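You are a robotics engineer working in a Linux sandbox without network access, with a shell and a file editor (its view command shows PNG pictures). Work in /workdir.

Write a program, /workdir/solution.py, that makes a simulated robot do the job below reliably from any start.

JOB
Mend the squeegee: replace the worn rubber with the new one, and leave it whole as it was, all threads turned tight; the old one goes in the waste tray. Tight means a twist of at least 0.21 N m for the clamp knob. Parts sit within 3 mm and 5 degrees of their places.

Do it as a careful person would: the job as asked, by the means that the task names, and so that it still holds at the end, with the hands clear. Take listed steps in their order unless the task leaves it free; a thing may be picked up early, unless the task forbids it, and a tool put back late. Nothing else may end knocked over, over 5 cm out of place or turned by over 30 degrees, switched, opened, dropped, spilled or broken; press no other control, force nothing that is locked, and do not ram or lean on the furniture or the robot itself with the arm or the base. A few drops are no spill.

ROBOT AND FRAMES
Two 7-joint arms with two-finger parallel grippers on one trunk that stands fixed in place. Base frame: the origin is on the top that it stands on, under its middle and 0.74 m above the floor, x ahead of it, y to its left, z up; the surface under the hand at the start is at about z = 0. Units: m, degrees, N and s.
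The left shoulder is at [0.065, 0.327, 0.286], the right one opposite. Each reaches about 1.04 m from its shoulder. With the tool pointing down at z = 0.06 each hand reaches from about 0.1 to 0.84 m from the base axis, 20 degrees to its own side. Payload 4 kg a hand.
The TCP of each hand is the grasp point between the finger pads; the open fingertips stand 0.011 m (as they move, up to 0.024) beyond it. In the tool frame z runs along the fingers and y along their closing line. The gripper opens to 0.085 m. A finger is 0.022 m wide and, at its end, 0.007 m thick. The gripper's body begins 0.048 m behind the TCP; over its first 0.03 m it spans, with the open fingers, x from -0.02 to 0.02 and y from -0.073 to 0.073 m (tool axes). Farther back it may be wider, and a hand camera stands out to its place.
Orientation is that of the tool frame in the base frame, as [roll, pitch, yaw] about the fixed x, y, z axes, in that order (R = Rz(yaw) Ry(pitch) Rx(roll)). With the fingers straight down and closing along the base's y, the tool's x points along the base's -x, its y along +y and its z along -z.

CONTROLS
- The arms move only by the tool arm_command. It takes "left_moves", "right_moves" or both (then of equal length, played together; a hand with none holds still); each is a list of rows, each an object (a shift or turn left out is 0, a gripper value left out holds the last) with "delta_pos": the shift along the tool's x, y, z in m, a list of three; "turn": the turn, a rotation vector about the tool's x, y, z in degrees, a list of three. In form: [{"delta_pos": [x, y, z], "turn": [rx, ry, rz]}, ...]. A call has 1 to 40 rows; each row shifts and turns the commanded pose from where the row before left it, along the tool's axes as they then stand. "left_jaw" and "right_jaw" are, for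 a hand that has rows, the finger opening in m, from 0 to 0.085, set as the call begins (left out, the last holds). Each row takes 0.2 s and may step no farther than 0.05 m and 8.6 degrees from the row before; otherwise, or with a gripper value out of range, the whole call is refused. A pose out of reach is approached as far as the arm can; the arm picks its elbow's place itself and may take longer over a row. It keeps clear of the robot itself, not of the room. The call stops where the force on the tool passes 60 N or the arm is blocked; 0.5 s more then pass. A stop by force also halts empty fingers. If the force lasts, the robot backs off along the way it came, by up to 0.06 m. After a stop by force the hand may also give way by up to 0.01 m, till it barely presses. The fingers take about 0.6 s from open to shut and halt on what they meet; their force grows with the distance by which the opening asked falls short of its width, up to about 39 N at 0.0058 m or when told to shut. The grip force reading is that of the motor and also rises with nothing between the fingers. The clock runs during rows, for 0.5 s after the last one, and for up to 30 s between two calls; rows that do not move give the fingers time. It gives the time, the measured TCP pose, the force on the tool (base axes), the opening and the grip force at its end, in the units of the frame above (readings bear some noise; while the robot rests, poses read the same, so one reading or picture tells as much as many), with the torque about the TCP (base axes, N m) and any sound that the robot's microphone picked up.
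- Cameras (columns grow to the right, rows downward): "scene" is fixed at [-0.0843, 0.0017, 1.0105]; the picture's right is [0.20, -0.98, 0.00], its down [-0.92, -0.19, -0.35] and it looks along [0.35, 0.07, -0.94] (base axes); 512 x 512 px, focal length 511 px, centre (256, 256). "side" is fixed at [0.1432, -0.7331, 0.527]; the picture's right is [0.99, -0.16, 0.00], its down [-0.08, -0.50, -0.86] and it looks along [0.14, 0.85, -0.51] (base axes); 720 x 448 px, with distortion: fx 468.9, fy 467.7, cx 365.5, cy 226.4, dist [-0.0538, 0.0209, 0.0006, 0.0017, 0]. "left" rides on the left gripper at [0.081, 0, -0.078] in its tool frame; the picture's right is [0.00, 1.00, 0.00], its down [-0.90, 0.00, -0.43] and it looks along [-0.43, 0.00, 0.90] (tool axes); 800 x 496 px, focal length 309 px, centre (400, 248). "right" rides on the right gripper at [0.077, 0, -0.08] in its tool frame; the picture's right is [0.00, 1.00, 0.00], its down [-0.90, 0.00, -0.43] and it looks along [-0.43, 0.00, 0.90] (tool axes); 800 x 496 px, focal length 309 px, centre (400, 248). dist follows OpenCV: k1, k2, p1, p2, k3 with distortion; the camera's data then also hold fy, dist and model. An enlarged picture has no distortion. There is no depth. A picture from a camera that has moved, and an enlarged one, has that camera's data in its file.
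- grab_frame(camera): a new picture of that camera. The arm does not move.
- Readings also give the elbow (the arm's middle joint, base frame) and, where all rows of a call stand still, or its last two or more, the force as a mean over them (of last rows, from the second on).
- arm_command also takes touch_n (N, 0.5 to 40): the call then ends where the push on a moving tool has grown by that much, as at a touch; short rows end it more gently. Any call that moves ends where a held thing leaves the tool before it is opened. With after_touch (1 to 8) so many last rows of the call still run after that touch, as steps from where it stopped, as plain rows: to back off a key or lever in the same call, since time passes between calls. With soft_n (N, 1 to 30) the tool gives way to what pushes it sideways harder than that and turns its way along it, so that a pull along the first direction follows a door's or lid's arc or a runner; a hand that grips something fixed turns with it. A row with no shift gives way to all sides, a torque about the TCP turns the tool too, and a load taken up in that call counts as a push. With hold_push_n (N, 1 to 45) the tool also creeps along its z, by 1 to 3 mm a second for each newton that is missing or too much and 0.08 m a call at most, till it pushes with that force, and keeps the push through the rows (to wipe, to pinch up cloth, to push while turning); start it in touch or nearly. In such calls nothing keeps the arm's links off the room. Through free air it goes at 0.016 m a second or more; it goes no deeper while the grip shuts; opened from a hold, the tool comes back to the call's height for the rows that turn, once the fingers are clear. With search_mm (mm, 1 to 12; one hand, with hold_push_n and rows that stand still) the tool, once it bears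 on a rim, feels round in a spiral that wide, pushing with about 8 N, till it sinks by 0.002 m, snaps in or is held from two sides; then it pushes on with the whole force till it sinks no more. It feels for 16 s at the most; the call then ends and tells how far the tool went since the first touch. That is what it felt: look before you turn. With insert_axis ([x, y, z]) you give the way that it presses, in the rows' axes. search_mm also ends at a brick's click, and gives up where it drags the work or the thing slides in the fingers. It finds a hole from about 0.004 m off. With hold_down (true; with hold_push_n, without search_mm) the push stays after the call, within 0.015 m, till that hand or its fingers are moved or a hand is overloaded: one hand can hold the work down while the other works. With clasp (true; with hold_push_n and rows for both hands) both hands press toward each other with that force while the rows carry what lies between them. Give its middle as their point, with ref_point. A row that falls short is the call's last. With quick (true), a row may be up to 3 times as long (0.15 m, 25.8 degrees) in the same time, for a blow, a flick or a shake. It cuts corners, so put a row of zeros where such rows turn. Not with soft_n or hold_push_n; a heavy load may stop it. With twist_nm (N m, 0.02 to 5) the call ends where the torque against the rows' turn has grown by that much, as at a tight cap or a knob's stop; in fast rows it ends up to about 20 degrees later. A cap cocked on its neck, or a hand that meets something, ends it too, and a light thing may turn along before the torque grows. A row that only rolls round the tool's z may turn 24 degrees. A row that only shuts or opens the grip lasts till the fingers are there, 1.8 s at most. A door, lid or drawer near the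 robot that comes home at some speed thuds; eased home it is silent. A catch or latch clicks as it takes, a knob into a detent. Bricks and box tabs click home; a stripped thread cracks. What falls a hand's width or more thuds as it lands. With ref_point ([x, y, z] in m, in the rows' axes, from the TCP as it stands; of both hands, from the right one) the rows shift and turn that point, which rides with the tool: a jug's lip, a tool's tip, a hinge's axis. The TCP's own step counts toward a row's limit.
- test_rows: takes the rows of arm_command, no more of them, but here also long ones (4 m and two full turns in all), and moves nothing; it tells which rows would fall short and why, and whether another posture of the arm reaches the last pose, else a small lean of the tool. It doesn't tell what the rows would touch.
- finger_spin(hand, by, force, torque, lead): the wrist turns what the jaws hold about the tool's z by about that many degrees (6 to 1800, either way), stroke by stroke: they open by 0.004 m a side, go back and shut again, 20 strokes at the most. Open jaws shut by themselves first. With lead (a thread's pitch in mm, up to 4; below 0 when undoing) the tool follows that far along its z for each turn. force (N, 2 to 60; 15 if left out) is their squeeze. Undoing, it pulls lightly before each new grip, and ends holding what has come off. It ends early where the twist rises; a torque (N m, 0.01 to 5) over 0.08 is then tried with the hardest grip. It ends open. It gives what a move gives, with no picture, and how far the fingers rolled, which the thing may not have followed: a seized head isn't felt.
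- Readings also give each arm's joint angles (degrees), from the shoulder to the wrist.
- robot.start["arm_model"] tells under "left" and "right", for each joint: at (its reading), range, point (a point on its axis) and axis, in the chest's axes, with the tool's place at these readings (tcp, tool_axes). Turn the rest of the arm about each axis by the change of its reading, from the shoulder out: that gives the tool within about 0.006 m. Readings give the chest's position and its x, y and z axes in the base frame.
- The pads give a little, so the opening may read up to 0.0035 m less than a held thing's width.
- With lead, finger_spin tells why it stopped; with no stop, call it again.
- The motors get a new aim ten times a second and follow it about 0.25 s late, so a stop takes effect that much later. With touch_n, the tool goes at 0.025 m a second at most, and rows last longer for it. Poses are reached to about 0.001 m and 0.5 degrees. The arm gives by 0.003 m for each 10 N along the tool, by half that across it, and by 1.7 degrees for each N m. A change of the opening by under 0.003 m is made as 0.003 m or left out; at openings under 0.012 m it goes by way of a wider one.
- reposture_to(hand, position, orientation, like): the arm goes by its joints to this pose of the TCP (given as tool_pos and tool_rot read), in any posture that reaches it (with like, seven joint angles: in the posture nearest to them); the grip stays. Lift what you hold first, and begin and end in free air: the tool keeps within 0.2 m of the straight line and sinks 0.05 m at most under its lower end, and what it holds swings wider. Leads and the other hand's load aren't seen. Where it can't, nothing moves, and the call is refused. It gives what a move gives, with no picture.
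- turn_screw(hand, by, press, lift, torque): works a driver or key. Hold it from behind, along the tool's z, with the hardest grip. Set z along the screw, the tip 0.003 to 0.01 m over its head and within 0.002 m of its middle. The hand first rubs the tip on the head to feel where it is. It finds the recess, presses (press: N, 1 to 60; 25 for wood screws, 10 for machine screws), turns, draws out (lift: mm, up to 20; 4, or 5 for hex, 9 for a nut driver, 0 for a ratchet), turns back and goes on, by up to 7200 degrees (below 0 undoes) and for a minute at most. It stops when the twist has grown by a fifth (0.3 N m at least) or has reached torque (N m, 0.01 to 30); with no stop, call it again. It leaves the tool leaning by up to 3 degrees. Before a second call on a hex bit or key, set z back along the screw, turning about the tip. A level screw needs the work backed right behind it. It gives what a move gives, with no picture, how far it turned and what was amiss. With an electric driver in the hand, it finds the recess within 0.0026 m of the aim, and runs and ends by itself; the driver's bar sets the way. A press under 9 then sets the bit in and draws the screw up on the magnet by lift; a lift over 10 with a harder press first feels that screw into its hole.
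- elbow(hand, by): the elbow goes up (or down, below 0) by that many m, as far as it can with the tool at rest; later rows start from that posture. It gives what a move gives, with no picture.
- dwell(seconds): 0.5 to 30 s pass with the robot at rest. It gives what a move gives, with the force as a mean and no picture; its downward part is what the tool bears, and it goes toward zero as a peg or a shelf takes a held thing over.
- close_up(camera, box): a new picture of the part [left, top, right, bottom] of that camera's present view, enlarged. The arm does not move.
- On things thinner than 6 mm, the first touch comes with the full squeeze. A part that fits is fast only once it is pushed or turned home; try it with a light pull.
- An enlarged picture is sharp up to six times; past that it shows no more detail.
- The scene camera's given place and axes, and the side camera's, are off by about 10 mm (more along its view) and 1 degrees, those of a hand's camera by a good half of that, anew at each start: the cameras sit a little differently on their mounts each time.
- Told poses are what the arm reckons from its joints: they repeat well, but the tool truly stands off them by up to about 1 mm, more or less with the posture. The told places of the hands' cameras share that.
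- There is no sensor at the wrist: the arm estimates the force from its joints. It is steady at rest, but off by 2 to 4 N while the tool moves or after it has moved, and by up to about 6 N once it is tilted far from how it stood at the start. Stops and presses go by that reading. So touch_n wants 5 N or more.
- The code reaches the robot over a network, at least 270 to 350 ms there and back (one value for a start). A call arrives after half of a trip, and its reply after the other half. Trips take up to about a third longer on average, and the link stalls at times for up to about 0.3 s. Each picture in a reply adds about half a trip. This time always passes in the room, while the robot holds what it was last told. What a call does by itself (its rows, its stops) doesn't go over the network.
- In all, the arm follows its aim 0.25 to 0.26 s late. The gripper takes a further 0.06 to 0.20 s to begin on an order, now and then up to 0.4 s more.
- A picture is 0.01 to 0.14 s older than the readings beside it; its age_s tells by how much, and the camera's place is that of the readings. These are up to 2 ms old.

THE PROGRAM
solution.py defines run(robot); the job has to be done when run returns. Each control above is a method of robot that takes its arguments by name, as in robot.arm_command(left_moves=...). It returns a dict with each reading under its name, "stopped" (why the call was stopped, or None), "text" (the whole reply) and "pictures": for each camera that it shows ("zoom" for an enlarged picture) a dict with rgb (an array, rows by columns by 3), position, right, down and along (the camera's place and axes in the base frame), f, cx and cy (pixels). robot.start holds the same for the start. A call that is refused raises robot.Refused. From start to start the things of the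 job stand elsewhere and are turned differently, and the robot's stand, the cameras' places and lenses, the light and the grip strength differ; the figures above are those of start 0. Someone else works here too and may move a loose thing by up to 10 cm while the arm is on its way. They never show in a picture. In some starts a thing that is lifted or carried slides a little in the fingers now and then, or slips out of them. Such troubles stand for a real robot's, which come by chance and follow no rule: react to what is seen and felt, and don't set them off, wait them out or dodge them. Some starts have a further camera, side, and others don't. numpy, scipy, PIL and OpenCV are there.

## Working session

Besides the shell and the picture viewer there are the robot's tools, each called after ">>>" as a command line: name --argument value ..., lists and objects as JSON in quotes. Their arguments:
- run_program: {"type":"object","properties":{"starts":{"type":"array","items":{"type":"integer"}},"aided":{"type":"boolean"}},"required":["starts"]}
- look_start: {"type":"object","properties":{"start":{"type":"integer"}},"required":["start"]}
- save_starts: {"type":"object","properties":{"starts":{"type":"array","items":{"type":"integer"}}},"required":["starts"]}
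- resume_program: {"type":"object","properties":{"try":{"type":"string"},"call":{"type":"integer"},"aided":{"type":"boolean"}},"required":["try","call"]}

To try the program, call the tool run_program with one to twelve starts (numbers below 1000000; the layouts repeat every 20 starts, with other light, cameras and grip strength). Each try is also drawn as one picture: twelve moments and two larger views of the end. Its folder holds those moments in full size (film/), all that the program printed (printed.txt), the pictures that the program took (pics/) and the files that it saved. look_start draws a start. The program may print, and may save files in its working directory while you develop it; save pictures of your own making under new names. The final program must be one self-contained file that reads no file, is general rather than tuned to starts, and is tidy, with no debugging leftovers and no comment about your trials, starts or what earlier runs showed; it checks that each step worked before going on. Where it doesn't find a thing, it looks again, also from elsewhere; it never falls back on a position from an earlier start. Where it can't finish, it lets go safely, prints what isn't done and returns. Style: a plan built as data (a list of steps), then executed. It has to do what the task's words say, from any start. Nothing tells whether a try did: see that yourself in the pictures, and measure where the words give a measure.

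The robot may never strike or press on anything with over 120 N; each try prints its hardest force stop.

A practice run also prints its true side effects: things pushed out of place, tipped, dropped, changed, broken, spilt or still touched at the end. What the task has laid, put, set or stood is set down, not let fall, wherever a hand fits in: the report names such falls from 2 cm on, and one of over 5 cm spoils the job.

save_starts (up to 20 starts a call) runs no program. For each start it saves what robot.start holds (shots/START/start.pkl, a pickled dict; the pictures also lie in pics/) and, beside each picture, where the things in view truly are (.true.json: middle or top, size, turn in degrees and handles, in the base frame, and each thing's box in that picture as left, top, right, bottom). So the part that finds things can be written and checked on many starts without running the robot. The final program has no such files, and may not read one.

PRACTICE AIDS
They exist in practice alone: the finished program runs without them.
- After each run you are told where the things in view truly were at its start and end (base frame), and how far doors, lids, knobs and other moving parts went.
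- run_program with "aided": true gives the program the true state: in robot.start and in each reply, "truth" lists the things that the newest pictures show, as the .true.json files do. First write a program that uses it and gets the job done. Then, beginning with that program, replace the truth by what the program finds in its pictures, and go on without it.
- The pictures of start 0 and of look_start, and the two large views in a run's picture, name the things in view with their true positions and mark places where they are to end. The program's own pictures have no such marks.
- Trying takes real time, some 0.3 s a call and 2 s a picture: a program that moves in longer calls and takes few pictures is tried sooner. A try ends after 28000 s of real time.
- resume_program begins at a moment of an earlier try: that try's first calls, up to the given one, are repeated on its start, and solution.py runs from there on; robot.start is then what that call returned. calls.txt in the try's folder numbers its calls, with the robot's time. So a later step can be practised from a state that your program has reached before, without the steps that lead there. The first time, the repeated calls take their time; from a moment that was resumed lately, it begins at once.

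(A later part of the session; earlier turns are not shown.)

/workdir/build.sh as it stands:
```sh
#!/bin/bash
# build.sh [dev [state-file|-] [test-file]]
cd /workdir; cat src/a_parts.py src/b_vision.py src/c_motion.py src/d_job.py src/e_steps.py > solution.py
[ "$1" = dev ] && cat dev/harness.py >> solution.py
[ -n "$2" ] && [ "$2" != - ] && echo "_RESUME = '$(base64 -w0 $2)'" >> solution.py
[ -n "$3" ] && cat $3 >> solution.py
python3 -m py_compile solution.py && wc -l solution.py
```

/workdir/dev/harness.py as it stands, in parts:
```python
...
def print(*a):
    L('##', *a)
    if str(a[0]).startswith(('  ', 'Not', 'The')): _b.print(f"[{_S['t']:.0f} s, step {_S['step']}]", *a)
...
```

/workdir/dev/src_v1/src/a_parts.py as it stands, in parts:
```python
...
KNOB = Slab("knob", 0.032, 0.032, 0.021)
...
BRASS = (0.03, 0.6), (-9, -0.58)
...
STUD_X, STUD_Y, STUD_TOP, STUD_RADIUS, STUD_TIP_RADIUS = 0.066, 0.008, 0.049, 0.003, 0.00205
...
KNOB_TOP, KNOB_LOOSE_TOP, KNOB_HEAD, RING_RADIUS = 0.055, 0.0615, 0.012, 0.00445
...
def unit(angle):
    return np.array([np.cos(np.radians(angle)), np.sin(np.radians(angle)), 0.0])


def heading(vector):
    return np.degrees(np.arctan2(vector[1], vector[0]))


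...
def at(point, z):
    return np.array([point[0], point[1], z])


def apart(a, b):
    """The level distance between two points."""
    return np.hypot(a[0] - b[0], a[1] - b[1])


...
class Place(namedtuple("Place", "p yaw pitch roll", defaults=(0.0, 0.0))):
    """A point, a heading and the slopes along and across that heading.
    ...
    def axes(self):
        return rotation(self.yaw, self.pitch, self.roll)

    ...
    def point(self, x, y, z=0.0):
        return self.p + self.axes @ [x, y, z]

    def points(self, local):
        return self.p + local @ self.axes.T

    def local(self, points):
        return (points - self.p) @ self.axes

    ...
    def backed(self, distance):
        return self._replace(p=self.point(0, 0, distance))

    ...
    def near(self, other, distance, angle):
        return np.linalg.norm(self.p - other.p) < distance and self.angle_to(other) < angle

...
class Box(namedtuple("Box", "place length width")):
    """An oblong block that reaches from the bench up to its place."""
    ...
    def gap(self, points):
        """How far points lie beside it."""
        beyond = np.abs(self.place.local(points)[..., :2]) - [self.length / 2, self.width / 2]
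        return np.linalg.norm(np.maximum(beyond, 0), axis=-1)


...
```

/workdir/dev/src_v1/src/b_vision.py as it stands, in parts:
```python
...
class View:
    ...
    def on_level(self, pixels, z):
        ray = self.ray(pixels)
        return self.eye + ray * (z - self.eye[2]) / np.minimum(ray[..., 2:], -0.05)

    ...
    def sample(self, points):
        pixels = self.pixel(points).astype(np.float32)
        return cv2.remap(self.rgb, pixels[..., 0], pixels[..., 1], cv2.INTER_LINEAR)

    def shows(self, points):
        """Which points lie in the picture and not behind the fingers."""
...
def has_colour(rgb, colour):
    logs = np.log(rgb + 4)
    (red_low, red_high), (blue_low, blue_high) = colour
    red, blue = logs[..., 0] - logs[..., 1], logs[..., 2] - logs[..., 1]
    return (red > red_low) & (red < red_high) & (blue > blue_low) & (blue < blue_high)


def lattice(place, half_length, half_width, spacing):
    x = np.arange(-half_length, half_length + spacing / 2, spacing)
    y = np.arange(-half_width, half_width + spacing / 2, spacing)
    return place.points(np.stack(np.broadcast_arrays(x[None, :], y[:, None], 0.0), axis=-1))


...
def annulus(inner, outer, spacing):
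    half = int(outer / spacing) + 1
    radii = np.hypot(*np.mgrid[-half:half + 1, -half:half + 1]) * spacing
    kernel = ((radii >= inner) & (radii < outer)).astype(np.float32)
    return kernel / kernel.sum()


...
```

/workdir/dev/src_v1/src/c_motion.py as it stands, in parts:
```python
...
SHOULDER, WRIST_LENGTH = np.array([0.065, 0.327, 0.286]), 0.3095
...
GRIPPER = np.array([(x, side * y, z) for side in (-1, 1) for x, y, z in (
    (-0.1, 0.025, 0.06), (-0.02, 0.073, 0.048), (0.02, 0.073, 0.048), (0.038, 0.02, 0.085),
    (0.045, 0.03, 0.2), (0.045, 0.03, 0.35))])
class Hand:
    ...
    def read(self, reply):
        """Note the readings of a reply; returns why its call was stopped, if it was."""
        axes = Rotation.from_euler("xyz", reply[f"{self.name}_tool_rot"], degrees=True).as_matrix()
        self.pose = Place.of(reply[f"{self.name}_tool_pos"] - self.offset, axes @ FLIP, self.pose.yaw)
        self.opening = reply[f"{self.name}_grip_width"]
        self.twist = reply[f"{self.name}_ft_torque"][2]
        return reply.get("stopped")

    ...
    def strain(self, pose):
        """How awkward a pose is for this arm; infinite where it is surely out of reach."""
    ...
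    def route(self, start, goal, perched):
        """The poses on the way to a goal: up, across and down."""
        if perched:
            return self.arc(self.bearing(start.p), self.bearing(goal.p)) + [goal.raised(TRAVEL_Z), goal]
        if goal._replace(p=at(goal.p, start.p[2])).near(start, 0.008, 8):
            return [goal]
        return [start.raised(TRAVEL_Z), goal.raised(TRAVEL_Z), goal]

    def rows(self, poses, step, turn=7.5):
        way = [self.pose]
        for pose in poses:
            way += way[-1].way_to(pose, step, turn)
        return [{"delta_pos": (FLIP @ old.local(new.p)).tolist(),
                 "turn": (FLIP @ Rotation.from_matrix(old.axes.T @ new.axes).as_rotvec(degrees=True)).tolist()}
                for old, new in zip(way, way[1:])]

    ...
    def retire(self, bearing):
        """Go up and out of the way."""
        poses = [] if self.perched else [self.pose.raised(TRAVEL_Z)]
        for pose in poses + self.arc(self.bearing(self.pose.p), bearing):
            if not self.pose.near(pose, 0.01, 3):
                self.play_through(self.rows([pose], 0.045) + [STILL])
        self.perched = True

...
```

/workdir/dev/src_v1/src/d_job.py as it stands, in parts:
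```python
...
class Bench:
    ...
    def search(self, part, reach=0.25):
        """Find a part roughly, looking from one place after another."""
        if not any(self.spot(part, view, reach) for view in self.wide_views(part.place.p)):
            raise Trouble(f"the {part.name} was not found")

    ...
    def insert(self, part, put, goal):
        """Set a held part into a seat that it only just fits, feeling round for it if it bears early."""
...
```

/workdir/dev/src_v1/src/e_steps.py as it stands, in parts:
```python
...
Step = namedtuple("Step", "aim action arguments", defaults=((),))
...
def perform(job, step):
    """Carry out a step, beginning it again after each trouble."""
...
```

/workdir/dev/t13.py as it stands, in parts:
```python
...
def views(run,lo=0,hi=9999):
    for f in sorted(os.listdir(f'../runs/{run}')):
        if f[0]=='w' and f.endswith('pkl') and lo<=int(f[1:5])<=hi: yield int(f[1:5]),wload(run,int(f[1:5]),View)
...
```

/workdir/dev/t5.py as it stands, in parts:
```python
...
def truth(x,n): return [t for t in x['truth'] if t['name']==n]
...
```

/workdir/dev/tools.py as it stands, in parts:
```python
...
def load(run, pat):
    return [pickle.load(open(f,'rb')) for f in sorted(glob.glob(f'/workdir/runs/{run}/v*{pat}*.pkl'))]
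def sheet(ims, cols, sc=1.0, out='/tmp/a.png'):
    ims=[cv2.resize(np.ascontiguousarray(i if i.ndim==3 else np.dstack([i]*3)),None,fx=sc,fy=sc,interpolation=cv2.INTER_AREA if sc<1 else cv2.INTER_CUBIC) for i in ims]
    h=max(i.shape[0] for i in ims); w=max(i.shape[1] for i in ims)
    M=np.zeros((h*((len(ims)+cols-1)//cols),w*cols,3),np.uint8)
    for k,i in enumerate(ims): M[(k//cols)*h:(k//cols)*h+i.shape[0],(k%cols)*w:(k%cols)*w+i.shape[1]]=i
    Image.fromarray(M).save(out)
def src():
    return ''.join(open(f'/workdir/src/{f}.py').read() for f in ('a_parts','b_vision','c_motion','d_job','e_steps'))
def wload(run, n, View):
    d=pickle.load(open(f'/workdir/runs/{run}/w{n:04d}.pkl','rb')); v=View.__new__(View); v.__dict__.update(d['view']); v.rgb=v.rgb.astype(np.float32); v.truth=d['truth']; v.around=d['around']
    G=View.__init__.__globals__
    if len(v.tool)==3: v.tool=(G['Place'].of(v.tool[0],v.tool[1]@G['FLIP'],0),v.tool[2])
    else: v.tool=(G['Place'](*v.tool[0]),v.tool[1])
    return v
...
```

View /tmp/a.png

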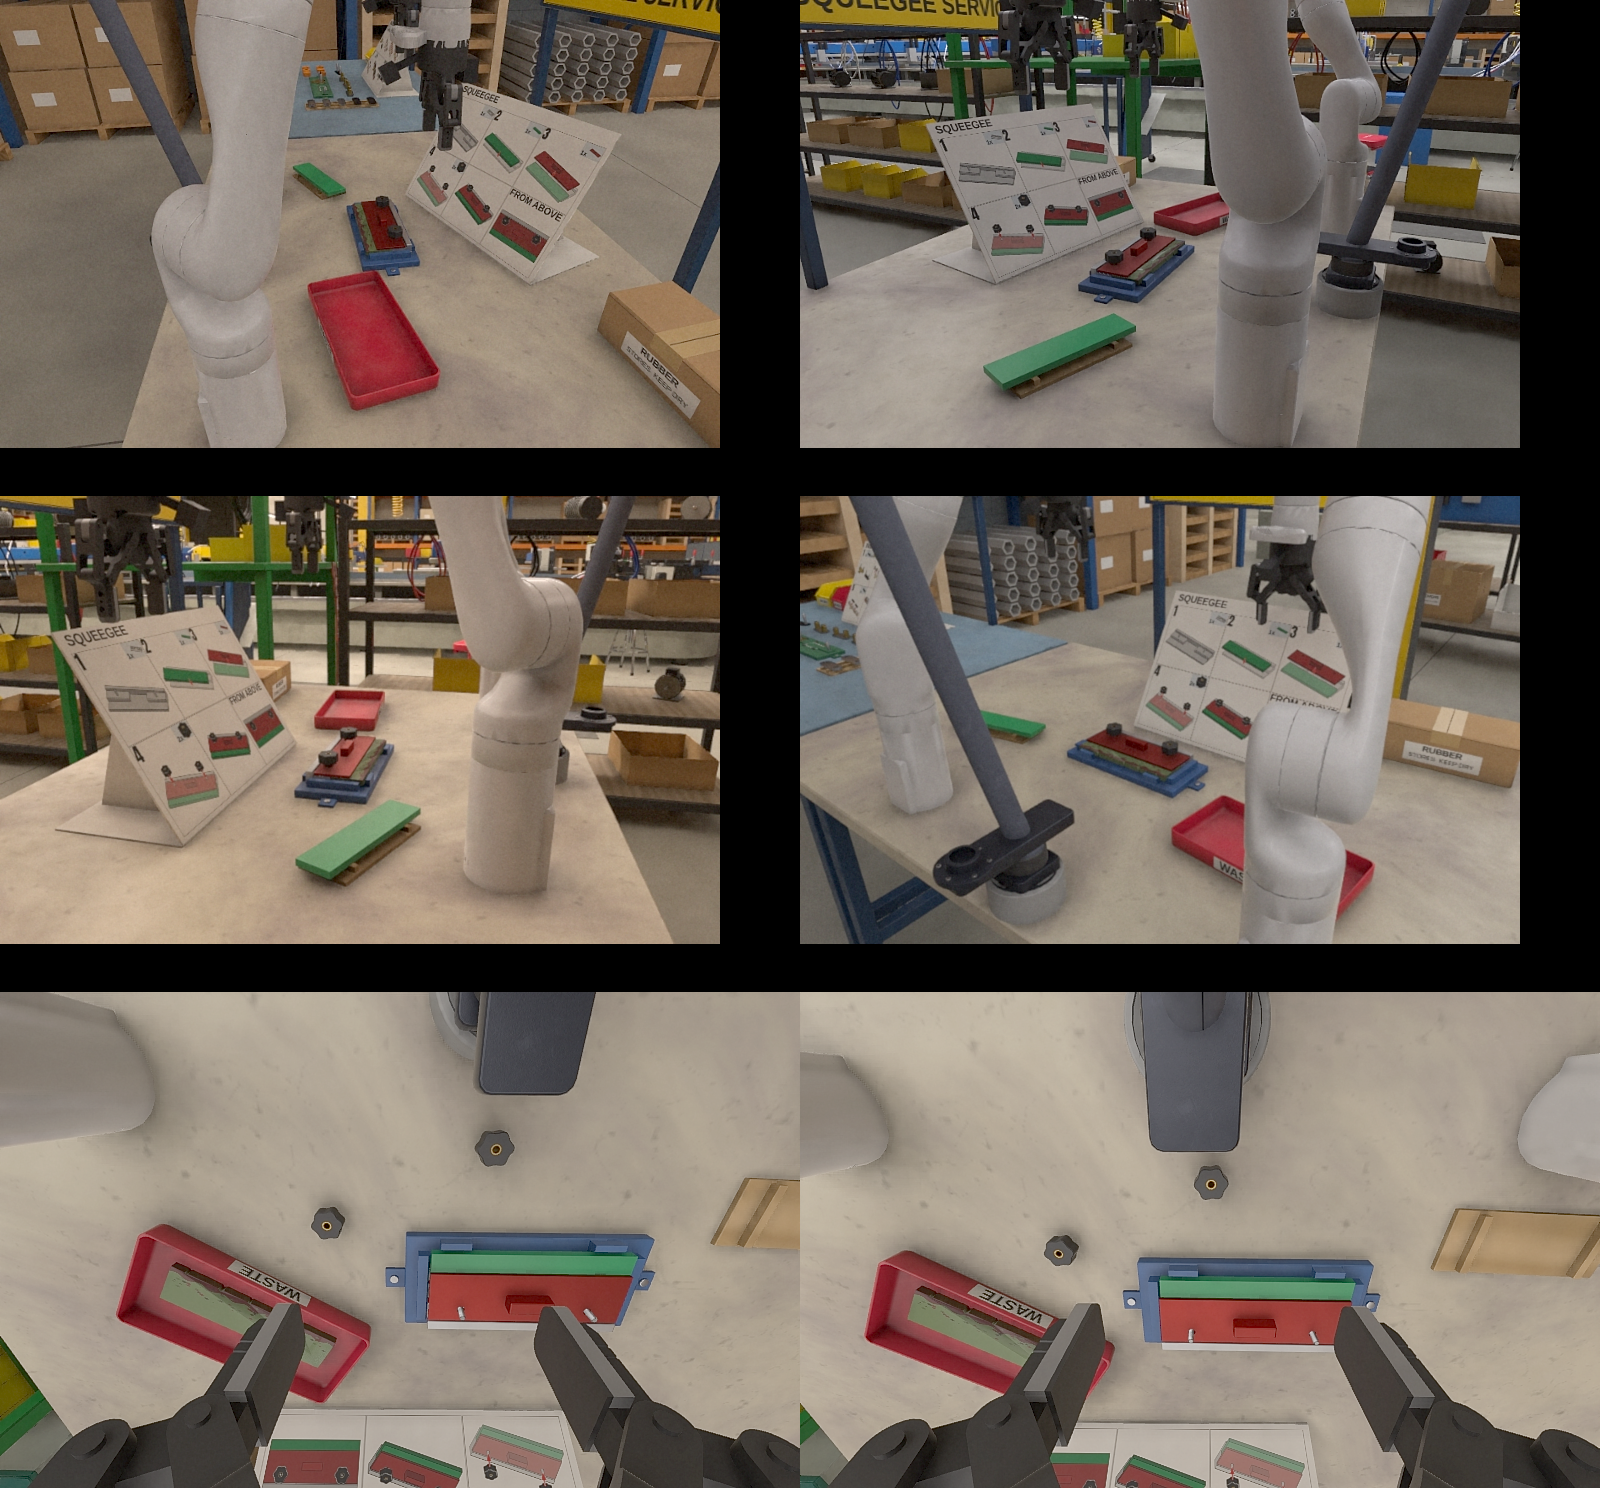

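```bash
cd /workdir/dev && cat > /tmp/q.py <<'E'
import sys; sys.path.insert(0,'/workdir/dev')
from t13 import *
np.set_printoptions(precision=3,suppress=True)
V={n:wload('023_start216',n,View) for n in (371,393,385,377,388,380)}
for n,px in ((371,(526,101)),(393,(394,158)),(385,(400,258)),(377,(400,188))):
    print(n,V[n].eye,[V[n].on_level(np.array(px,float),z)[:2] for z in (.08,.09,.1,.11,.12)])
print([V[393].on_level(np.array(px,float),.1) for px in ((349,140),(441,140))],[V[393].on_level(np.array(px,float),.04) for px in ((325,25),(470,25))])
E
python3 /tmp/q.py
cat > test_reach.py <<'E'

def _TEST(job):
    for a in (job.find_squeegee,): perform(job, Step('', a, ()))
    res = []
    L0 = globals()['L']; globals()['L'] = lambda *a: None
    rng = np.random.default_rng(int(job.robot.start['right_tool_pos'][0] * 1e4))
    for hand in job.both:
        hand.retire(hand.side * 0)
        n = 0
        while n < 700:
            kind = rng.integers(4)
            c = [hand.shoulder * [1, -1, 1], hand.shoulder * [1, -1, 1], hand.shoulder, np.zeros(3)][kind]
            p = at(c + rng.uniform(0.08, 0.2) * unit(rng.uniform(-100, 100)), rng.choice([0.03, 0.04, 0.11]))
            pose = Place(p, rng.uniform(-400, 400), rng.choice([0, 0, 10, 20, 28, 35, 45]))
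            if not hand.strain(pose) < 12: continue
            n += 1
            poses = [hand.pose] + hand.route(hand.pose, pose, True)
            poses = [q for last, q in zip(poses, poses[1:]) if not q.near(last, 0.002, 1)]
            try: text = job.robot.test_rows(**{f"{hand.name}_moves": hand.rows(poses, 1.0, 90)})['text']
            except job.robot.Refused: continue
            res.append((hand.name, tuple(pose), text))
        hand.retire(hand.side * 75)
    _pickle.dump(res, open('reach.pkl', 'wb'))
E
cd .. && ./build.sh dev - dev/test_reach.py
```

```text
371 [ 0.073 -0.066  0.297] [array([0.073, 0.01 ]), array([0.073, 0.006]), array([0.073, 0.003]), array([ 0.073, -0.001]), array([ 0.073, -0.004])]
393 [0.041 0.006 0.297] [array([ 0.077, -0.001]), array([ 0.075, -0.   ]), array([ 0.074, -0.   ]), array([0.072, 0.   ]), array([0.07 , 0.001])]
385 [0.042 0.006 0.164] [array([0.087, 0.009]), array([0.082, 0.009]), array([0.077, 0.008]), array([0.071, 0.008]), array([0.066, 0.008])]
377 [ 0.037 -0.002  0.192] [array([0.084, 0.002]), array([0.08 , 0.002]), array([0.076, 0.001]), array([0.072, 0.001]), array([0.068, 0.001])]
[array([ 0.063, -0.027,  0.1  ]), array([0.063, 0.028, 0.1  ])] [array([-0.005, -0.049,  0.04 ]), array([-0.005,  0.051,  0.04 ])]
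1569 solution.py
```

>>> run_program --starts '[16,3]' --aided true

```text
start 16: the program ran to its end; ended at 538 s after 1420 calls; force stops 0; side effects: none; picture: runs/024_start16/film.png
truly, at the start (base frame, m): new rubber middle [0.183, 0.34, 0.019], turned -92.0 degrees; clamp bar middle [0.264, 0.06, 0.04], turned -90.0 degrees; clamp knob middle [0.278, 0.126, 0.045], turned -90.0 degrees; clamp knob middle [0.278, -0.006, 0.045], turned -90.0 degrees; worn rubber middle [0.24, 0.06, 0.025], turned -90.0 degrees; waste top [0.317, -0.245, 0.004], turned -122.0 degrees; squeegee leaflet middle [0.576, -0.048, 0.133], turned -89.0 degrees; waste tray middle [0.317, -0.245, 0.015], turned -122.0 degrees; squeegee holder middle [0.27, 0.06, 0.032], turned -90.0 degrees; ribbed rest middle [0.183, 0.34, 0.007], turned -92.0 degrees; carton middle [0.62, -0.4, 0.04], turned -85.0 degrees
truly, at the end (base frame, m): new rubber middle [0.183, 0.34, 0.019], turned -92.0 degrees; clamp bar middle [0.264, 0.06, 0.04], turned -90.0 degrees; clamp knob middle [0.278, 0.126, 0.045], turned -90.0 degrees; clamp knob middle [0.278, -0.006, 0.045], turned -90.0 degrees; worn rubber middle [0.24, 0.06, 0.025], turned -90.0 degrees; waste top [0.317, -0.245, 0.004], turned -122.0 degrees
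real 592 robot 537.6

start 3: the program ran to its end; ended at 581 s after 1419 calls; force stops 0; side effects: none; picture: runs/024_start3/film.png
truly, at the start (base frame, m): new rubber middle [0.308, 0.435, 0.019], turned -79.0 degrees; clamp bar middle [0.364, 0.11, 0.04], turned -90.0 degrees; clamp knob middle [0.378, 0.176, 0.045], turned -90.0 degrees; clamp knob middle [0.378, 0.044, 0.045], turned -90.0 degrees; worn rubber middle [0.34, 0.11, 0.025], turned -90.0 degrees; waste top [0.249, -0.219, 0.004], turned -96.0 degrees; squeegee leaflet middle [0.576, 0.003, 0.133], turned -91.0 degrees; squeegee holder middle [0.37, 0.11, 0.032], turned -90.0 degrees; ribbed rest middle [0.308, 0.435, 0.007], turned -79.0 degrees; carton middle [0.72, -0.35, 0.04], turned -85.0 degrees; waste tray middle [0.249, -0.219, 0.015], turned -96.0 degrees
truly, at the end (base frame, m): new rubber middle [0.308, 0.435, 0.019], turned -79.0 degrees; clamp bar middle [0.364, 0.11, 0.04], turned -90.0 degrees; clamp knob middle [0.378, 0.176, 0.045], turned -90.0 degrees; clamp knob middle [0.378, 0.044, 0.045], turned -90.0 degrees; worn rubber middle [0.34, 0.11, 0.025], turned -90.0 degrees; waste top [0.249, -0.219, 0.004], turned -96.0 degrees; ribbed rest middle [0.308, 0.435, 0.007], turned -79.0 degrees
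real 615 robot 580.3
```

```bash
cd /workdir/dev && cat > t15.py <<'E'
from tools import *
import re,collections
exec(src())
np.set_printoptions(precision=3,suppress=True,linewidth=170)
R=[]
for run in ('024_start16','024_start3'):
    for name,pose,text in pickle.load(open(f'../runs/{run}/reach.pkl','rb')):
        pose=Place(*pose); side=1 if name=='left' else -1
        m=re.search(r'row \d+: ([^;]*);',text); why=m.group(1) if 'fall short' in text else 'ok'
        d=[apart(pose.p,c) for c in (SHOULDER*[1,-side,1],SHOULDER*[1,side,1],np.zeros(3))]
        R.append((side,pose,why,int(np.argmin(d)),text))
if __name__=='__main__':
    print(collections.Counter((r[3],r[2]) for r in R))
    def table(vals,bad,edges):
        vals=np.array(vals);bad=np.array(bad)
        print(' '.join(f'{a*1e3:.0f}:{bad[(vals>=a)&(vals<b)].sum()}/{((vals>=a)&(vals<b)).sum()}' for a,b in zip(edges,edges[1:])))
    for kind in (0,1):
        rs=[r for r in R if r[3]==kind]
        bad=[r[2]!='ok' for r in rs]
        for label,pts in (('gripper',GRIPPER),('axis',np.array([(0,0,z) for z in (0,.1,.2,.3,.4)])),('tcp',np.zeros((1,3)))):
            print(kind,label); table([np.linalg.norm((r[1].points(pts)-SHOULDER*[1,r[0]*(1 if kind else -1),1])[:,:2],axis=1).min() for r in rs],bad,np.arange(0,.21,.01))
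    rs=[r for r in R if r[3]==2]; bad=[r[2]!='ok' for r in rs]
    stand=Box(Place(np.array([0,0,.108]),0),.146,.056)
    table([stand.gap(r[1].points(GRIPPER)).min() for r in rs],bad,np.arange(-.01,.21,.01)+1e-6)
E
python3 t15.py
```

```text
Counter({(0, 'ok'): 707, (0, 'the arm would meet the other arm'): 668, (2, 'ok'): 665, (2, "the arm would meet the robot's body"): 298, (1, 'ok'): 235, (0, "the arm would meet the robot's body"): 180, (2, 'the arm would meet the other arm'): 22, (1, "the arm would meet the robot's body"): 20, (0, 'joint 6 at its end (1 is at the shoulder)'): 4, (2, 'joint 4 at its end (1 is at the shoulder)'): 1})
0 gripper
0:50/50 10:128/129 20:175/178 30:185/194 40:129/160 50:77/137 60:41/128 70:30/142 80:16/120 90:9/84 100:7/92 110:2/64 120:1/42 130:1/24 140:0/8 150:1/6 160:0/1 170:0/0 180:0/0 190:0/0
0 axis
0:13/13 10:39/39 20:44/44 30:47/47 40:45/46 50:45/45 60:49/50 70:52/55 80:118/129 90:110/126 100:91/136 110:72/119 120:55/124 130:31/100 140:14/99 150:15/110 160:9/100 170:1/57 180:1/59 190:1/61
0 tcp
0:0/0 10:0/0 20:0/0 30:0/0 40:0/0 50:0/0 60:0/0 70:0/0 80:138/142 90:130/139 100:112/137 110:100/135 120:88/141 130:68/137 140:52/145 150:51/149 160:43/145 170:20/93 180:26/104 190:24/92
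1 gripper
0:0/0 10:0/0 20:0/1 30:2/10 40:3/4 50:1/15 60:0/16 70:0/16 80:3/25 90:2/30 100:1/33 110:4/36 120:1/31 130:3/24 140:0/8 150:0/4 160:0/2 170:0/0 180:0/0 190:0/0
1 axis
0:0/0 10:0/0 20:0/0 30:0/0 40:0/0 50:0/0 60:0/0 70:0/0 80:5/15 90:1/6 100:0/9 110:0/10 120:0/15 130:0/20 140:3/19 150:1/33 160:7/46 170:3/28 180:0/25 190:0/29
1 tcp
0:0/0 10:0/0 20:0/0 30:0/0 40:0/0 50:0/0 60:0/0 70:0/0 80:5/15 90:1/6 100:0/9 110:0/10 120:0/15 130:0/20 140:3/19 150:1/33 160:7/46 170:3/28 180:0/25 190:0/29
-10:209/451 0:29/107 10:12/77 20:15/90 30:14/75 40:11/81 50:8/43 60:11/32 70:6/15 80:5/14 90:1/1 100:0/0 110:0/0 120:0/0 130:0/0 140:0/0 150:0/0 160:0/0 170:0/0 180:0/0 190:0/0
```

```bash
cd /workdir/dev && cat > /tmp/q.py <<'E'
import sys; sys.path.insert(0,'/workdir/dev')
from t15 import *
from scipy.optimize import minimize
def table(vals,bad,edges):
    vals=np.array(vals);bad=np.array(bad)
    print(' '.join(f'{a*1e3:.0f}:{bad[(vals>=a)&(vals<b)].sum()}/{((vals>=a)&(vals<b)).sum()}' for a,b in zip(edges,edges[1:])))
rs=[r for r in R if r[3]==0]; bad=np.array([r[2]!='ok' for r in rs])
D=np.array([np.linalg.norm((r[1].points(GRIPPER)-SHOULDER*[1,-r[0],1])[:,:2],axis=1).reshape(2,6).min(0) for r in rs])
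AX=np.array([(0,0,z) for z in (0,.1,.2,.35)])
A=np.array([np.linalg.norm((r[1].points(AX)-SHOULDER*[1,-r[0],1])[:,:2],axis=1) for r in rs])
F=np.c_[D[:,:3],A]
f=lambda v: np.mean(np.logaddexp(0,np.where(bad,1,-1)*(F-v).min(1)/.008))
fit=minimize(f,np.array([.05,.05,.05,.06,.1,.1,.1]),method='Powell'); print(fit.x,fit.fun)
table((F-fit.x).min(1),bad,np.arange(-.06,.1,.01))
for side in (1,-1):
    k=np.array([r[0]==side for r in rs]); table((F-fit.x).min(1)[k],bad[k],np.arange(-.06,.1,.01))
for r,c in zip(rs,(F-fit.x).min(1)):
    if c>.025 and r[2]!='ok': print(r[0],r[1].p,round(r[1].yaw),r[1].pitch,round(c,3),r[4].split('\n')[0][:130])
print('stand')
rs=[r for r in R if r[3]==2]
stand=Box(Place(np.array([0,0,.108]),0),.146,.056)
for r in rs[:400]:
    g=stand.gap(r[1].points(GRIPPER)).min()
    if r[2]!='ok' and g>.01: print(r[0],r[1].p,round(r[1].yaw),r[1].pitch,round(g,3),r[4].split('\n')[0][:130])
E
python3 /tmp/q.py | cut -c1-200 | head -80
```

```text
[0.049 0.06  0.062 0.052 0.126 0.113 0.093] 0.2884262802568245
-60:68/68 -50:99/99 -40:133/134 -30:136/138 -20:102/122 -10:66/134 0:36/113 10:18/118 20:18/126 30:2/105 40:6/77 50:2/66 60:1/47 70:1/24 80:1/18
-60:36/36 -50:44/44 -40:68/69 -30:60/60 -20:51/57 -10:39/76 0:15/49 10:13/65 20:9/61 30:1/53 40:4/37 50:0/30 60:0/22 70:1/14 80:1/11
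-60:32/32 -50:55/55 -40:65/65 -30:76/78 -20:51/65 -10:27/58 0:21/64 10:5/53 20:9/65 30:1/52 40:2/40 50:2/36 60:1/25 70:0/10 80:0/7
-1 [0.071 0.169 0.04 ] -128 35 0.057 right hand would fall short: row 5, 6 (row 5: the arm would meet the robot's body; short by 0.033 m and 12.0 degrees; no clear pos
-1 [0.067 0.168 0.11 ] -170 45 0.036 right hand would fall short: row 5 (row 5: the arm would meet the robot's body; short by 0.105 m and 51.0 degrees; another posture
-1 [-0.009  0.188  0.03 ] -80 0 0.027 right hand would fall short: row 4, 5 (row 4: the arm would meet the robot's body; short by 0.237 m and 43.0 degrees; another post
-1 [0.055 0.18  0.11 ] -123 45 0.061 right hand would fall short: row 5 (row 5: the arm would meet the robot's body; short by 0.052 m and 18.0 degrees; no clear postur
-1 [0.08  0.525 0.11 ] -140 45 0.029 right hand would fall short: row 4, 5 (row 4: the arm would meet the other arm; short by 0.005 m and 1.0 degrees; another posture 
-1 [0.123 0.153 0.04 ] -172 45 0.047 right hand would fall short: row 5, 6 (row 5: the arm would meet the robot's body; short by 0.077 m and 36.0 degrees; another post
-1 [0.002 0.171 0.11 ] -137 20 0.043 right hand would fall short: row 4, 5 (row 4: the arm would meet the robot's body; short by 0.085 m and 33.0 degrees; another post
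1 [-0.02  -0.193  0.11 ] 189 10 0.03 left hand would fall short: row 4, 5 (row 4: the arm would meet the robot's body; short by 0.115 m and 61.0 degrees; another postu
1 [ 0.089 -0.161  0.04 ] 129 45 0.081 left hand would fall short: row 5, 6 (row 5: the arm would meet the robot's body; short by 0.032 m and 12.0 degrees; no clear post
1 [ 0.136 -0.144  0.04 ] 130 45 0.092 left hand would fall short: row 5, 6 (row 5: the arm would meet the robot's body; short by 0.008 m and 3.0 degrees; no clear postu
1 [ 0.069 -0.179  0.04 ] 127 35 0.047 left hand would fall short: row 5, 6 (row 5: the arm would meet the robot's body; short by 0.034 m and 12.0 degrees; no clear post
1 [ 0.167 -0.202  0.04 ] -41 45 0.029 left hand would fall short: row 4 (row 4: joint 6 at its end (1 is at the shoulder); short by 0.007 m and 2.0 degrees; another pos
1 [ 0.049 -0.18   0.04 ] 119 35 0.046 left hand would fall short: row 5, 6 (row 5: the arm would meet the robot's body; short by 0.039 m and 12.0 degrees; no clear post
-1 [0.066 0.183 0.04 ] -139 45 0.057 right hand would fall short: row 5, 6 (row 5: the arm would meet the robot's body; short by 0.066 m and 25.0 degrees; another post
-1 [0.054 0.215 0.04 ] -119 45 0.029 right hand would fall short: row 5, 6 (row 5: the arm would meet the robot's body; short by 0.05 m and 15.0 degrees; no clear post
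1 [ 0.143 -0.492  0.03 ] 54 45 0.034 left hand would fall short: row 4, 5 (row 4: the arm would meet the other arm; short by 0.263 m and 23.0 degrees; another posture 
1 [ 0.048 -0.163  0.03 ] 160 28 0.048 left hand would fall short: row 5, 6 (row 5: the arm would meet the robot's body; short by 0.066 m and 30.0 degrees; another postu
1 [-0.024 -0.183  0.11 ] 159 10 0.042 left hand would fall short: row 4, 5 (row 4: the arm would meet the robot's body; short by 0.112 m and 50.0 degrees; another postu
1 [ 0.059 -0.166  0.03 ] 134 45 0.075 left hand would fall short: row 5, 6 (row 5: the arm would meet the robot's body; short by 0.057 m and 21.0 degrees; no clear post
stand
-1 [0.012 0.127 0.11 ] -218 10 0.026 right hand would fall short: row 4, 5, 6 (row 4: the arm would meet the robot's body; short by 0.042 m and 29.0 degrees; another p
-1 [-0.017 -0.127  0.04 ] -181 45 0.026 right hand would fall short: row 3, 4, 5, 6 (row 3: the arm would meet the robot's body; short by 0.082 m and 14.0 degrees; anothe
-1 [0.001 0.119 0.11 ] 18 0 0.016 right hand would fall short: row 4 (row 4: the arm would meet the robot's body; short by 0.195 m and 27.0 degrees; another posture
-1 [-0.019 -0.123  0.03 ] -158 35 0.032 right hand would fall short: row 3, 4, 5, 6 (row 3: the arm would meet the robot's body; short by 0.082 m and 14.0 degrees; anothe
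-1 [-0.01   0.098  0.03 ] -104 0 0.019 right hand would fall short: row 3, 4, 5 (row 3: the arm would meet the robot's body; short by 0.004 m and 1.0 degrees; another po
-1 [-0.03  -0.175  0.04 ] 48 35 0.015 right hand would fall short: row 4, 5, 6 (row 4: the arm would meet the robot's body; short by 0.133 m and 23.0 degrees; another p
-1 [-0.005  0.097  0.03 ] 102 45 0.036 right hand would fall short: row 4, 5, 6 (row 4: the arm would meet the robot's body; short by 0.13 m and 63.0 degrees; another po
-1 [-0.003  0.092  0.11 ] -72 0 0.012 right hand would fall short: row 4 (row 4: the arm would meet the robot's body; short by 0.195 m and 37.0 degrees; another posture
-1 [-0.     0.123  0.11 ] -110 0 0.043 right hand would fall short: row 4 (row 4: the arm would meet the robot's body; short by 0.212 m and 67.0 degrees; another posture
-1 [-0.009  0.167  0.11 ] 57 28 0.075 right hand would fall short: row 4 (row 4: the arm would meet the other arm; short by 0.016 m and 4.0 degrees; no clear posture re
-1 [-0.011  0.16   0.11 ] 57 45 0.095 right hand would fall short: row 4 (row 4: the arm would meet the other arm; short by 0.05 m and 15.0 degrees; no clear posture re
-1 [0.038 0.129 0.03 ] 51 45 0.064 right hand would fall short: row 6 (row 6: the arm would meet the other arm; short by 0.049 m and 0.0 degrees; another posture of 
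-1 [0.044 0.142 0.04 ] -209 35 0.055 right hand would fall short: row 5, 6, 7 (row 5: the arm would meet the robot's body; short by 0.017 m and 11.0 degrees; another p
-1 [0.072 0.13  0.04 ] 64 45 0.066 right hand would fall short: row 5, 6 (row 5: the arm would meet the other arm; short by 0.011 m and 4.0 degrees; no clear posture
-1 [0.086 0.149 0.11 ] -212 45 0.069 right hand would fall short: row 5, 6 (row 5: the arm would meet the robot's body; short by 0.021 m and 14.0 degrees; another post
-1 [-0.023  0.167  0.03 ] -175 0 0.064 right hand would fall short: row 3, 4, 5, 6 (row 3: the arm would meet the robot's body; short by 0.004 m and 1.0 degrees; another
-1 [0.04  0.145 0.04 ] 81 45 0.085 right hand would fall short: row 5, 6 (row 5: the arm would meet the other arm; short by 0.05 m and 20.0 degrees; no clear posture
-1 [0.001 0.148 0.11 ] 103 45 0.087 right hand would fall short: row 5 (row 5: the arm would meet the other arm; short by 0.082 m and 37.0 degrees; no clear posture r
1 [ 0.039 -0.162  0.03 ] -62 20 0.058 left hand would fall short: row 6 (row 6: the arm would meet the other arm; short by 0.05 m and 0.0 degrees; no clear posture reac
1 [-0.012 -0.169  0.03 ] 126 10 0.038 left hand would fall short: row 4, 5, 6 (row 4: the arm would meet the robot's body; short by 0.092 m and 32.0 degrees; another po
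1 [ 0.029 -0.098  0.04 ] -101 45 0.037 left hand would fall short: row 5, 6 (row 5: the arm would meet the other arm; short by 0.038 m and 19.0 degrees; no clear posture
1 [ 0.144 -0.096  0.03 ] 237 45 0.044 left hand would fall short: row 5, 6 (row 5: the arm would meet the other arm; short by 0.009 m and 7.0 degrees; no clear posture 
1 [-0.001  0.124  0.04 ] -24 28 0.012 left hand would fall short: row 3, 4, 5 (row 3: the arm would meet the robot's body; short by 0.055 m and 9.0 degrees; another pos
1 [-0.019 -0.168  0.11 ] 141 0 0.071 left hand would fall short: row 4, 5 (row 4: the arm would meet the robot's body; short by 0.104 m and 41.0 degrees; another postu
1 [ 0.071 -0.133  0.11 ] 196 35 0.038 left hand would fall short: row 5 (row 5: the arm would meet the robot's body; short by 0.1 m and 60.0 degrees; another posture of
1 [ 0.141 -0.068  0.04 ] 188 35 0.014 left hand would fall short: row 4 (row 4: the arm would meet the robot's body; short by 0.042 m and 24.0 degrees; another posture 
1 [-0.022  0.134  0.11 ] 167 0 0.031 left hand would fall short: row 3, 4, 5 (row 3: the arm would meet the robot's body; short by 0.091 m and 16.0 degrees; another po
1 [ 0.007 -0.091  0.04 ] -36 45 0.015 left hand would fall short: row 5 (row 5: the arm would meet the robot's body; short by 0.013 m and 0.0 degrees; no clear posture 
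1 [ 0.056 -0.128  0.04 ] 188 28 0.028 left hand would fall short: row 5, 6 (row 5: the arm would meet the robot's body; short by 0.085 m and 49.0 degrees; another postu
1 [ 0.04  -0.131  0.04 ] 232 35 0.05 left hand would fall short: row 5, 6, 7 (row 5: the arm would meet the robot's body; short by 0.039 m and 29.0 degrees; another po
1 [-0.011 -0.137  0.11 ] 183 10 0.036 left hand would fall short: row 4, 5 (row 4: the arm would meet the robot's body; short by 0.099 m and 56.0 degrees; another postu
```

```bash
cd /workdir/dev && cat > knobv.py <<'E'
from scipy.optimize import minimize
GREY = (-0.25, 0.25), (-0.3, 0.25)
# A knob as cylinders: radius, top, bottom and whether it is of brass.
KNOB_CYLINDERS = ((0.0152, 0, -KNOB_HEAD, False), (0.007, -KNOB_HEAD, -KNOB.thickness, True),
                  (RING_RADIUS, 0.0002, 0, True), (STUD_RADIUS, 0.0004, -KNOB.thickness - 0.0002, False))

def knob_colours(view, points):
    """How much some points look like a knob's dark head, and like its brass."""
    rgb = cv2.GaussianBlur(view.sample(points), (0, 0), 0.6)
    dark = np.clip(3 - 4 * rgb.max(axis=-1) / np.median(view.rgb[::8, ::8].max(axis=-1)), 0, 1)
    return np.stack([dark * has_colour(rgb, GREY), has_colour(rgb, BRASS)]) * view.shows(points)

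def find_lumps(views, near, reach):
    """Patches of a knob's colours and size, about level with a point, as (clearness, middle)."""
    spacing = 0.001
    points = lattice(Place(near, 0), reach + 0.025, reach + 0.025, spacing)
    dark, brass = np.mean([knob_colours(view, points) for view in views], axis=0)
    inside = annulus(0, 0.013, spacing)
    head = cv2.filter2D(dark, -1, inside)
    score = head + np.minimum(cv2.filter2D(brass, -1, inside), head) - cv2.filter2D(dark, -1, annulus(0.02, 0.026, spacing))
    score *= np.linalg.norm(points - near, axis=-1) < reach
    found = []
    while score.max() > 0.45:
        peak = points[np.unravel_index(score.argmax(), score.shape)]
        found.append((score.max(), peak))
        score[np.linalg.norm(points - peak, axis=-1) < 0.026] = 0
    return found

def draw_knob(place, eye, rays):
    """Which lines of sight meet the dark of a knob, and which its brass."""
    start, ways = place.local(eye), rays @ place.axes
    square = (ways[:, :2] ** 2).sum(axis=1)
    middle = -ways[:, :2] @ start[:2] / square
    nearest, colours = np.full(len(rays), np.inf), np.zeros((2, len(rays)))
    for radius, top, bottom, brass in KNOB_CYLINDERS:
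        half = np.sqrt(np.maximum(middle ** 2 - (start[:2] @ start[:2] - radius ** 2) / square, 0))
        faces = (np.array([[top], [bottom]]) - start[2]) / ways[:, 2]
        enter = np.maximum(middle - half, faces.min(axis=0))
        hit = (enter < np.minimum(middle + half, faces.max(axis=0))) & (enter < nearest)
        nearest[hit], colours[:, hit] = enter[hit], [[not brass], [brass]]
    return colours

def fit_knob(views, middle):
    """How a knob lies whose head is near a point, by drawing it into the views; and how well that matches."""
    points = lattice(Place(middle, 0), 0.03, 0.03, 0.001)
    seen = [(view.eye, (points - view.eye)[view.shows(points)], knob_colours(view, points)[:, view.shows(points)]) for view in views]
    weights = np.array([[1], [3]])

    def lying(values):
        return Place(middle + values[:3] / 1000, *values[3:] * 5).backed(KNOB_HEAD / 2)

    def mismatch(values):
        drawn = [draw_knob(lying(values), eye, rays) for eye, rays, _ in seen]
        both = sum((weights * each * colours).sum() for each, (_, _, colours) in zip(drawn, seen))
        return 1 - 2 * both / sum((weights * (each + colours)).sum() for each, (_, _, colours) in zip(drawn, seen))

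    starts = [np.array([0, 0, 0, yaw / 5, pitch / 5]) for yaw, pitch in product(range(0, 360, 30), (5, 40, 90, 130, 175))]
    fits = [minimize(mismatch, start, method="Nelder-Mead", options={"initial_simplex": start + 4 * np.eye(6, 5), "xatol": 0.2, "fatol": 0.002, "maxfev": 250})
            for start in sorted(starts, key=mismatch)[:4]]
    best = min(fits, key=lambda fit: fit.fun)
    axis = lying(best.x).axes[:, 2]
    return Place(lying(best.x).p, heading(axis), np.degrees(np.arccos(axis[2]))), 1 - best.fun
E
cat > t16.py <<'E'
from t13 import *
import time
exec(open('knobv.py').read())
np.set_printoptions(precision=1,suppress=True,linewidth=170)
def pairs(run):
    last=None
    for n,v in views(run,60):
        if v.around and np.ndim(v.around[0])==1 and v.around[1]==0.06:
            if last and n-last[0]==3 and np.allclose(last[1].around[0],v.around[0]): yield last[0],[last[1],v]
            last=n,v
ims=[];seen=set()
for run in sys.argv[1:]:
    for n,vs in pairs(run):
        near=vs[0].around[0]; t=min(vs[0].truth['clamp knob'],key=lambda t:apart(t['centre'],near))
        key=(run,*np.round(near*200),*np.round(np.array(t['centre'])*200),round(vs[0].tool[0].yaw/20))
        if key in seen: continue
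        seen.add(key); t0=time.time()
        L=[l for z in (.015,.03,.045,.058) for l in find_lumps(vs,at(near,z),.045)]
        s=f"{run} {n} truth off {apart(t['centre'],near)*1e3:.0f} z {t['centre'][2]} tilt {t.get('tilt')}"
        if not L: print(s,'NONE'); continue
        sc,mid=max(L,key=lambda l:l[0]); pl,q=fit_knob(vs,mid)
        print(s,f'lump {sc:.2f}',(mid-t['centre'])*1e3,f'fit {q:.2f}',(pl.point(0,0,-.0105)-t['centre'])*1e3,f'yaw {pl.yaw:.0f} pitch {pl.pitch:.0f}',round(time.time()-t0,1))
        for v in vs:
            P=lattice(Place(mid,0),.03,.03,.0004); im=(255*(v.sample(P)/255)**.6).astype(np.uint8)
            d=draw_knob(pl,v.eye,(P-v.eye).reshape(-1,3)).reshape(2,*P.shape[:2]).astype(np.uint8)
            for m,c in zip(d,((0,255,0),(255,0,255))): cv2.drawContours(im,cv2.findContours(m,cv2.RETR_LIST,cv2.CHAIN_APPROX_NONE)[0],-1,c)
            cv2.putText(im,f'{run[9:]} {n} {q:.2f}',(2,12),0,.4,(255,255,0)); ims.append(im)
sheet(ims,10)
E
python3 t16.py 020_start1 020_start2 020_start4 020_start6 021_start106 021_start112 023_start216
```

```text
020_start1 121 truth off 55 z 0.047 tilt 40 lump 0.62 [-12.5   2.5  11. ] fit 0.79 [-8.3 -0.2  8.2] yaw 159 pitch 1 0.3
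020_start1 133 truth off 5 z 0.047 tilt 40 lump 0.88 [-1.3  1.1 -2. ] fit 0.88 [ 0.8  0.1 -2.9] yaw 178 pitch 40 0.4
020_start1 140 truth off 8 z 0.047 tilt 40 lump 0.88 [-6.7 -1.1 11. ] fit 0.85 [0.6 0.3 1.1] yaw -172 pitch 48 0.4
020_start1 215 truth off 161 z 0.013 tilt 39 NONE
020_start1 352 truth off 3 z 0.013 tilt 39 lump 0.95 [-0.4 -2.3  2. ] fit 0.86 [-0.5  0.1 -0.2] yaw -112 pitch 36 0.3
020_start1 371 truth off 8 z 0.013 tilt 39 lump 0.88 [-4.3 -3.4  2. ] fit 0.88 [-4.  -2.4 -3.3] yaw -85 pitch 17 0.4
020_start1 786 truth off 191 z 0.013 tilt 41 NONE
020_start1 869 truth off 191 z 0.013 tilt 41 NONE
020_start2 120 truth off 53 z 0.011 tilt 0 lump 0.54 [-12.9   6.2   4. ] fit 0.81 [-7.9  1.4  7.8] yaw -51 pitch 10 0.3
020_start2 132 truth off 14 z 0.011 tilt 0 lump 0.90 [-9.7  3.8 19. ] fit 0.83 [-3.   1.7  3. ] yaw -131 pitch 2 0.4
020_start2 212 truth off 38 z 0.011 tilt 0 lump 0.94 [-3.1  0.8  4. ] fit 0.86 [-2.4  0.8 -0.1] yaw -25 pitch 12 0.3
020_start2 636 truth off 69 z 0.011 tilt 0 NONE
020_start2 650 truth off 3 z 0.011 tilt 0 lump 0.73 [-3.9  1.3  4. ] fit 0.73 [-1.6  0.8  1.4] yaw -19 pitch 6 0.3
020_start2 670 truth off 36 z 0.011 tilt 0 lump 0.92 [-5.7  4.2 19. ] fit 0.82 [-5.4  3.3  7. ] yaw -11 pitch 18 0.4
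020_start2 713 truth off 28 z 0.011 tilt 0 lump 0.95 [-0.9  1.7  4. ] fit 0.87 [-2.   1.4  0.2] yaw -27 pitch 14 0.3
020_start2 760 truth off 72 z 0.018 tilt 123 NONE
020_start2 807 truth off 1 z 0.018 tilt 123 lump 0.79 [ 1.   5.1 -3. ] fit 0.60 [-0.1  1.3 -1.3] yaw 51 pitch 105 0.3
020_start2 828 truth off 5 z 0.018 tilt 123 lump 0.82 [ 0.6  2.2 -3. ] fit 0.62 [ 2.7  5.7 -8.4] yaw -125 pitch 3 0.3
020_start2 835 truth off 5 z 0.018 tilt 123 lump 0.82 [ 0.7  2.4 -3. ] fit 0.68 [-1.7 -0.5 -2.2] yaw 51 pitch 111 0.3
020_start2 887 truth off 7 z 0.011 tilt 0 lump 0.80 [-15.1 -20.1   4. ] fit 0.61 [-17.  -23.2   5.6] yaw 49 pitch 104 0.3
020_start2 990 truth off 3 z 0.011 tilt 0 lump 0.76 [ 6.6  1.7 19. ] fit 0.67 [ 7.  -0.5 13.2] yaw -162 pitch 5 0.3
020_start4 120 truth off 55 z 0.055 tilt 0 NONE
020_start4 133 truth off 130 z 0.055 tilt 0 lump 0.93 [-121.2  -63.   -40. ] fit 0.89 [-120.7  -59.1  -42.8] yaw 145 pitch 177 0.4
020_start4 144 truth off 134 z 0.055 tilt 0 lump 0.93 [-125.6  -60.6  -40. ] fit 0.89 [-121.   -58.8  -42.9] yaw 111 pitch 177 0.4
020_start4 160 truth off 15 z 0.015 tilt 90 lump 0.86 [-4.4 -7.   0. ] fit 0.88 [ 1.8  0.9 -1. ] yaw -140 pitch 91 0.4
020_start4 180 truth off 5 z 0.015 tilt 90 lump 0.94 [-1.  -1.5  0. ] fit 0.88 [ 0.9  0.8 -1.1] yaw -136 pitch 84 0.4
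020_start4 220 truth off 4 z 0.015 tilt 90 lump 0.91 [-2.4  0.8  0. ] fit 0.84 [-0.4  0.8  2.4] yaw -141 pitch 85 0.3
020_start6 120 truth off 52 z 0.011 tilt 0 lump 0.60 [-14.4   4.4   4. ] fit 0.77 [-6.8  0.6  6.8] yaw -72 pitch 12 0.3
020_start6 132 truth off 13 z 0.011 tilt 0 lump 0.78 [-5.1  0.2  4. ] fit 0.72 [-2.4  0.9  1.7] yaw -38 pitch 7 0.4
020_start6 211 truth off 31 z 0.049 tilt 90 NONE
020_start6 224 truth off 10 z 0.049 tilt 90 lump 0.71 [ 2.5 -3.6 -4. ] fit 0.75 [ 2.4 -2.4 -1.3] yaw 126 pitch 95 0.4
020_start6 238 truth off 6 z 0.049 tilt 90 lump 0.60 [ 3.  -2.9 -4. ] fit 0.70 [ 3.1 -4.7  2.2] yaw 122 pitch 113 0.3
021_start106 416 truth off 95 z 0.011 tilt 0 NONE
021_start106 430 truth off 3 z 0.011 tilt 0 lump 0.89 [-8.7  2.6 19. ] fit 0.82 [-2.4  0.5  1.5] yaw -7 pitch 11 0.4
021_start112 390 truth off 51 z 0.011 tilt 0 lump 0.85 [-3.6  5.1  4. ] fit 0.86 [-3.3  0.6 -2.3] yaw -7 pitch 17 0.4
023_start216 363 truth off 79 z 0.011 tilt 0 NONE
023_start216 377 truth off 9 z 0.011 tilt 0 lump 0.61 [3.8 2.  4. ] fit 0.64 [-2.   1.6 -0.1] yaw -42 pitch 13 0.3
023_start216 385 truth off 0 z 0.011 tilt 0 lump 0.57 [-10.    7.3  19. ] fit 0.53 [-14.1   6.1  19.5] yaw 16 pitch 21 0.3
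023_start216 427 truth off 1 z 0.011 tilt 0 lump 0.60 [-10.3   7.7  19. ] fit 0.55 [-19.3   9.7  28.8] yaw -28 pitch 23 0.3
```

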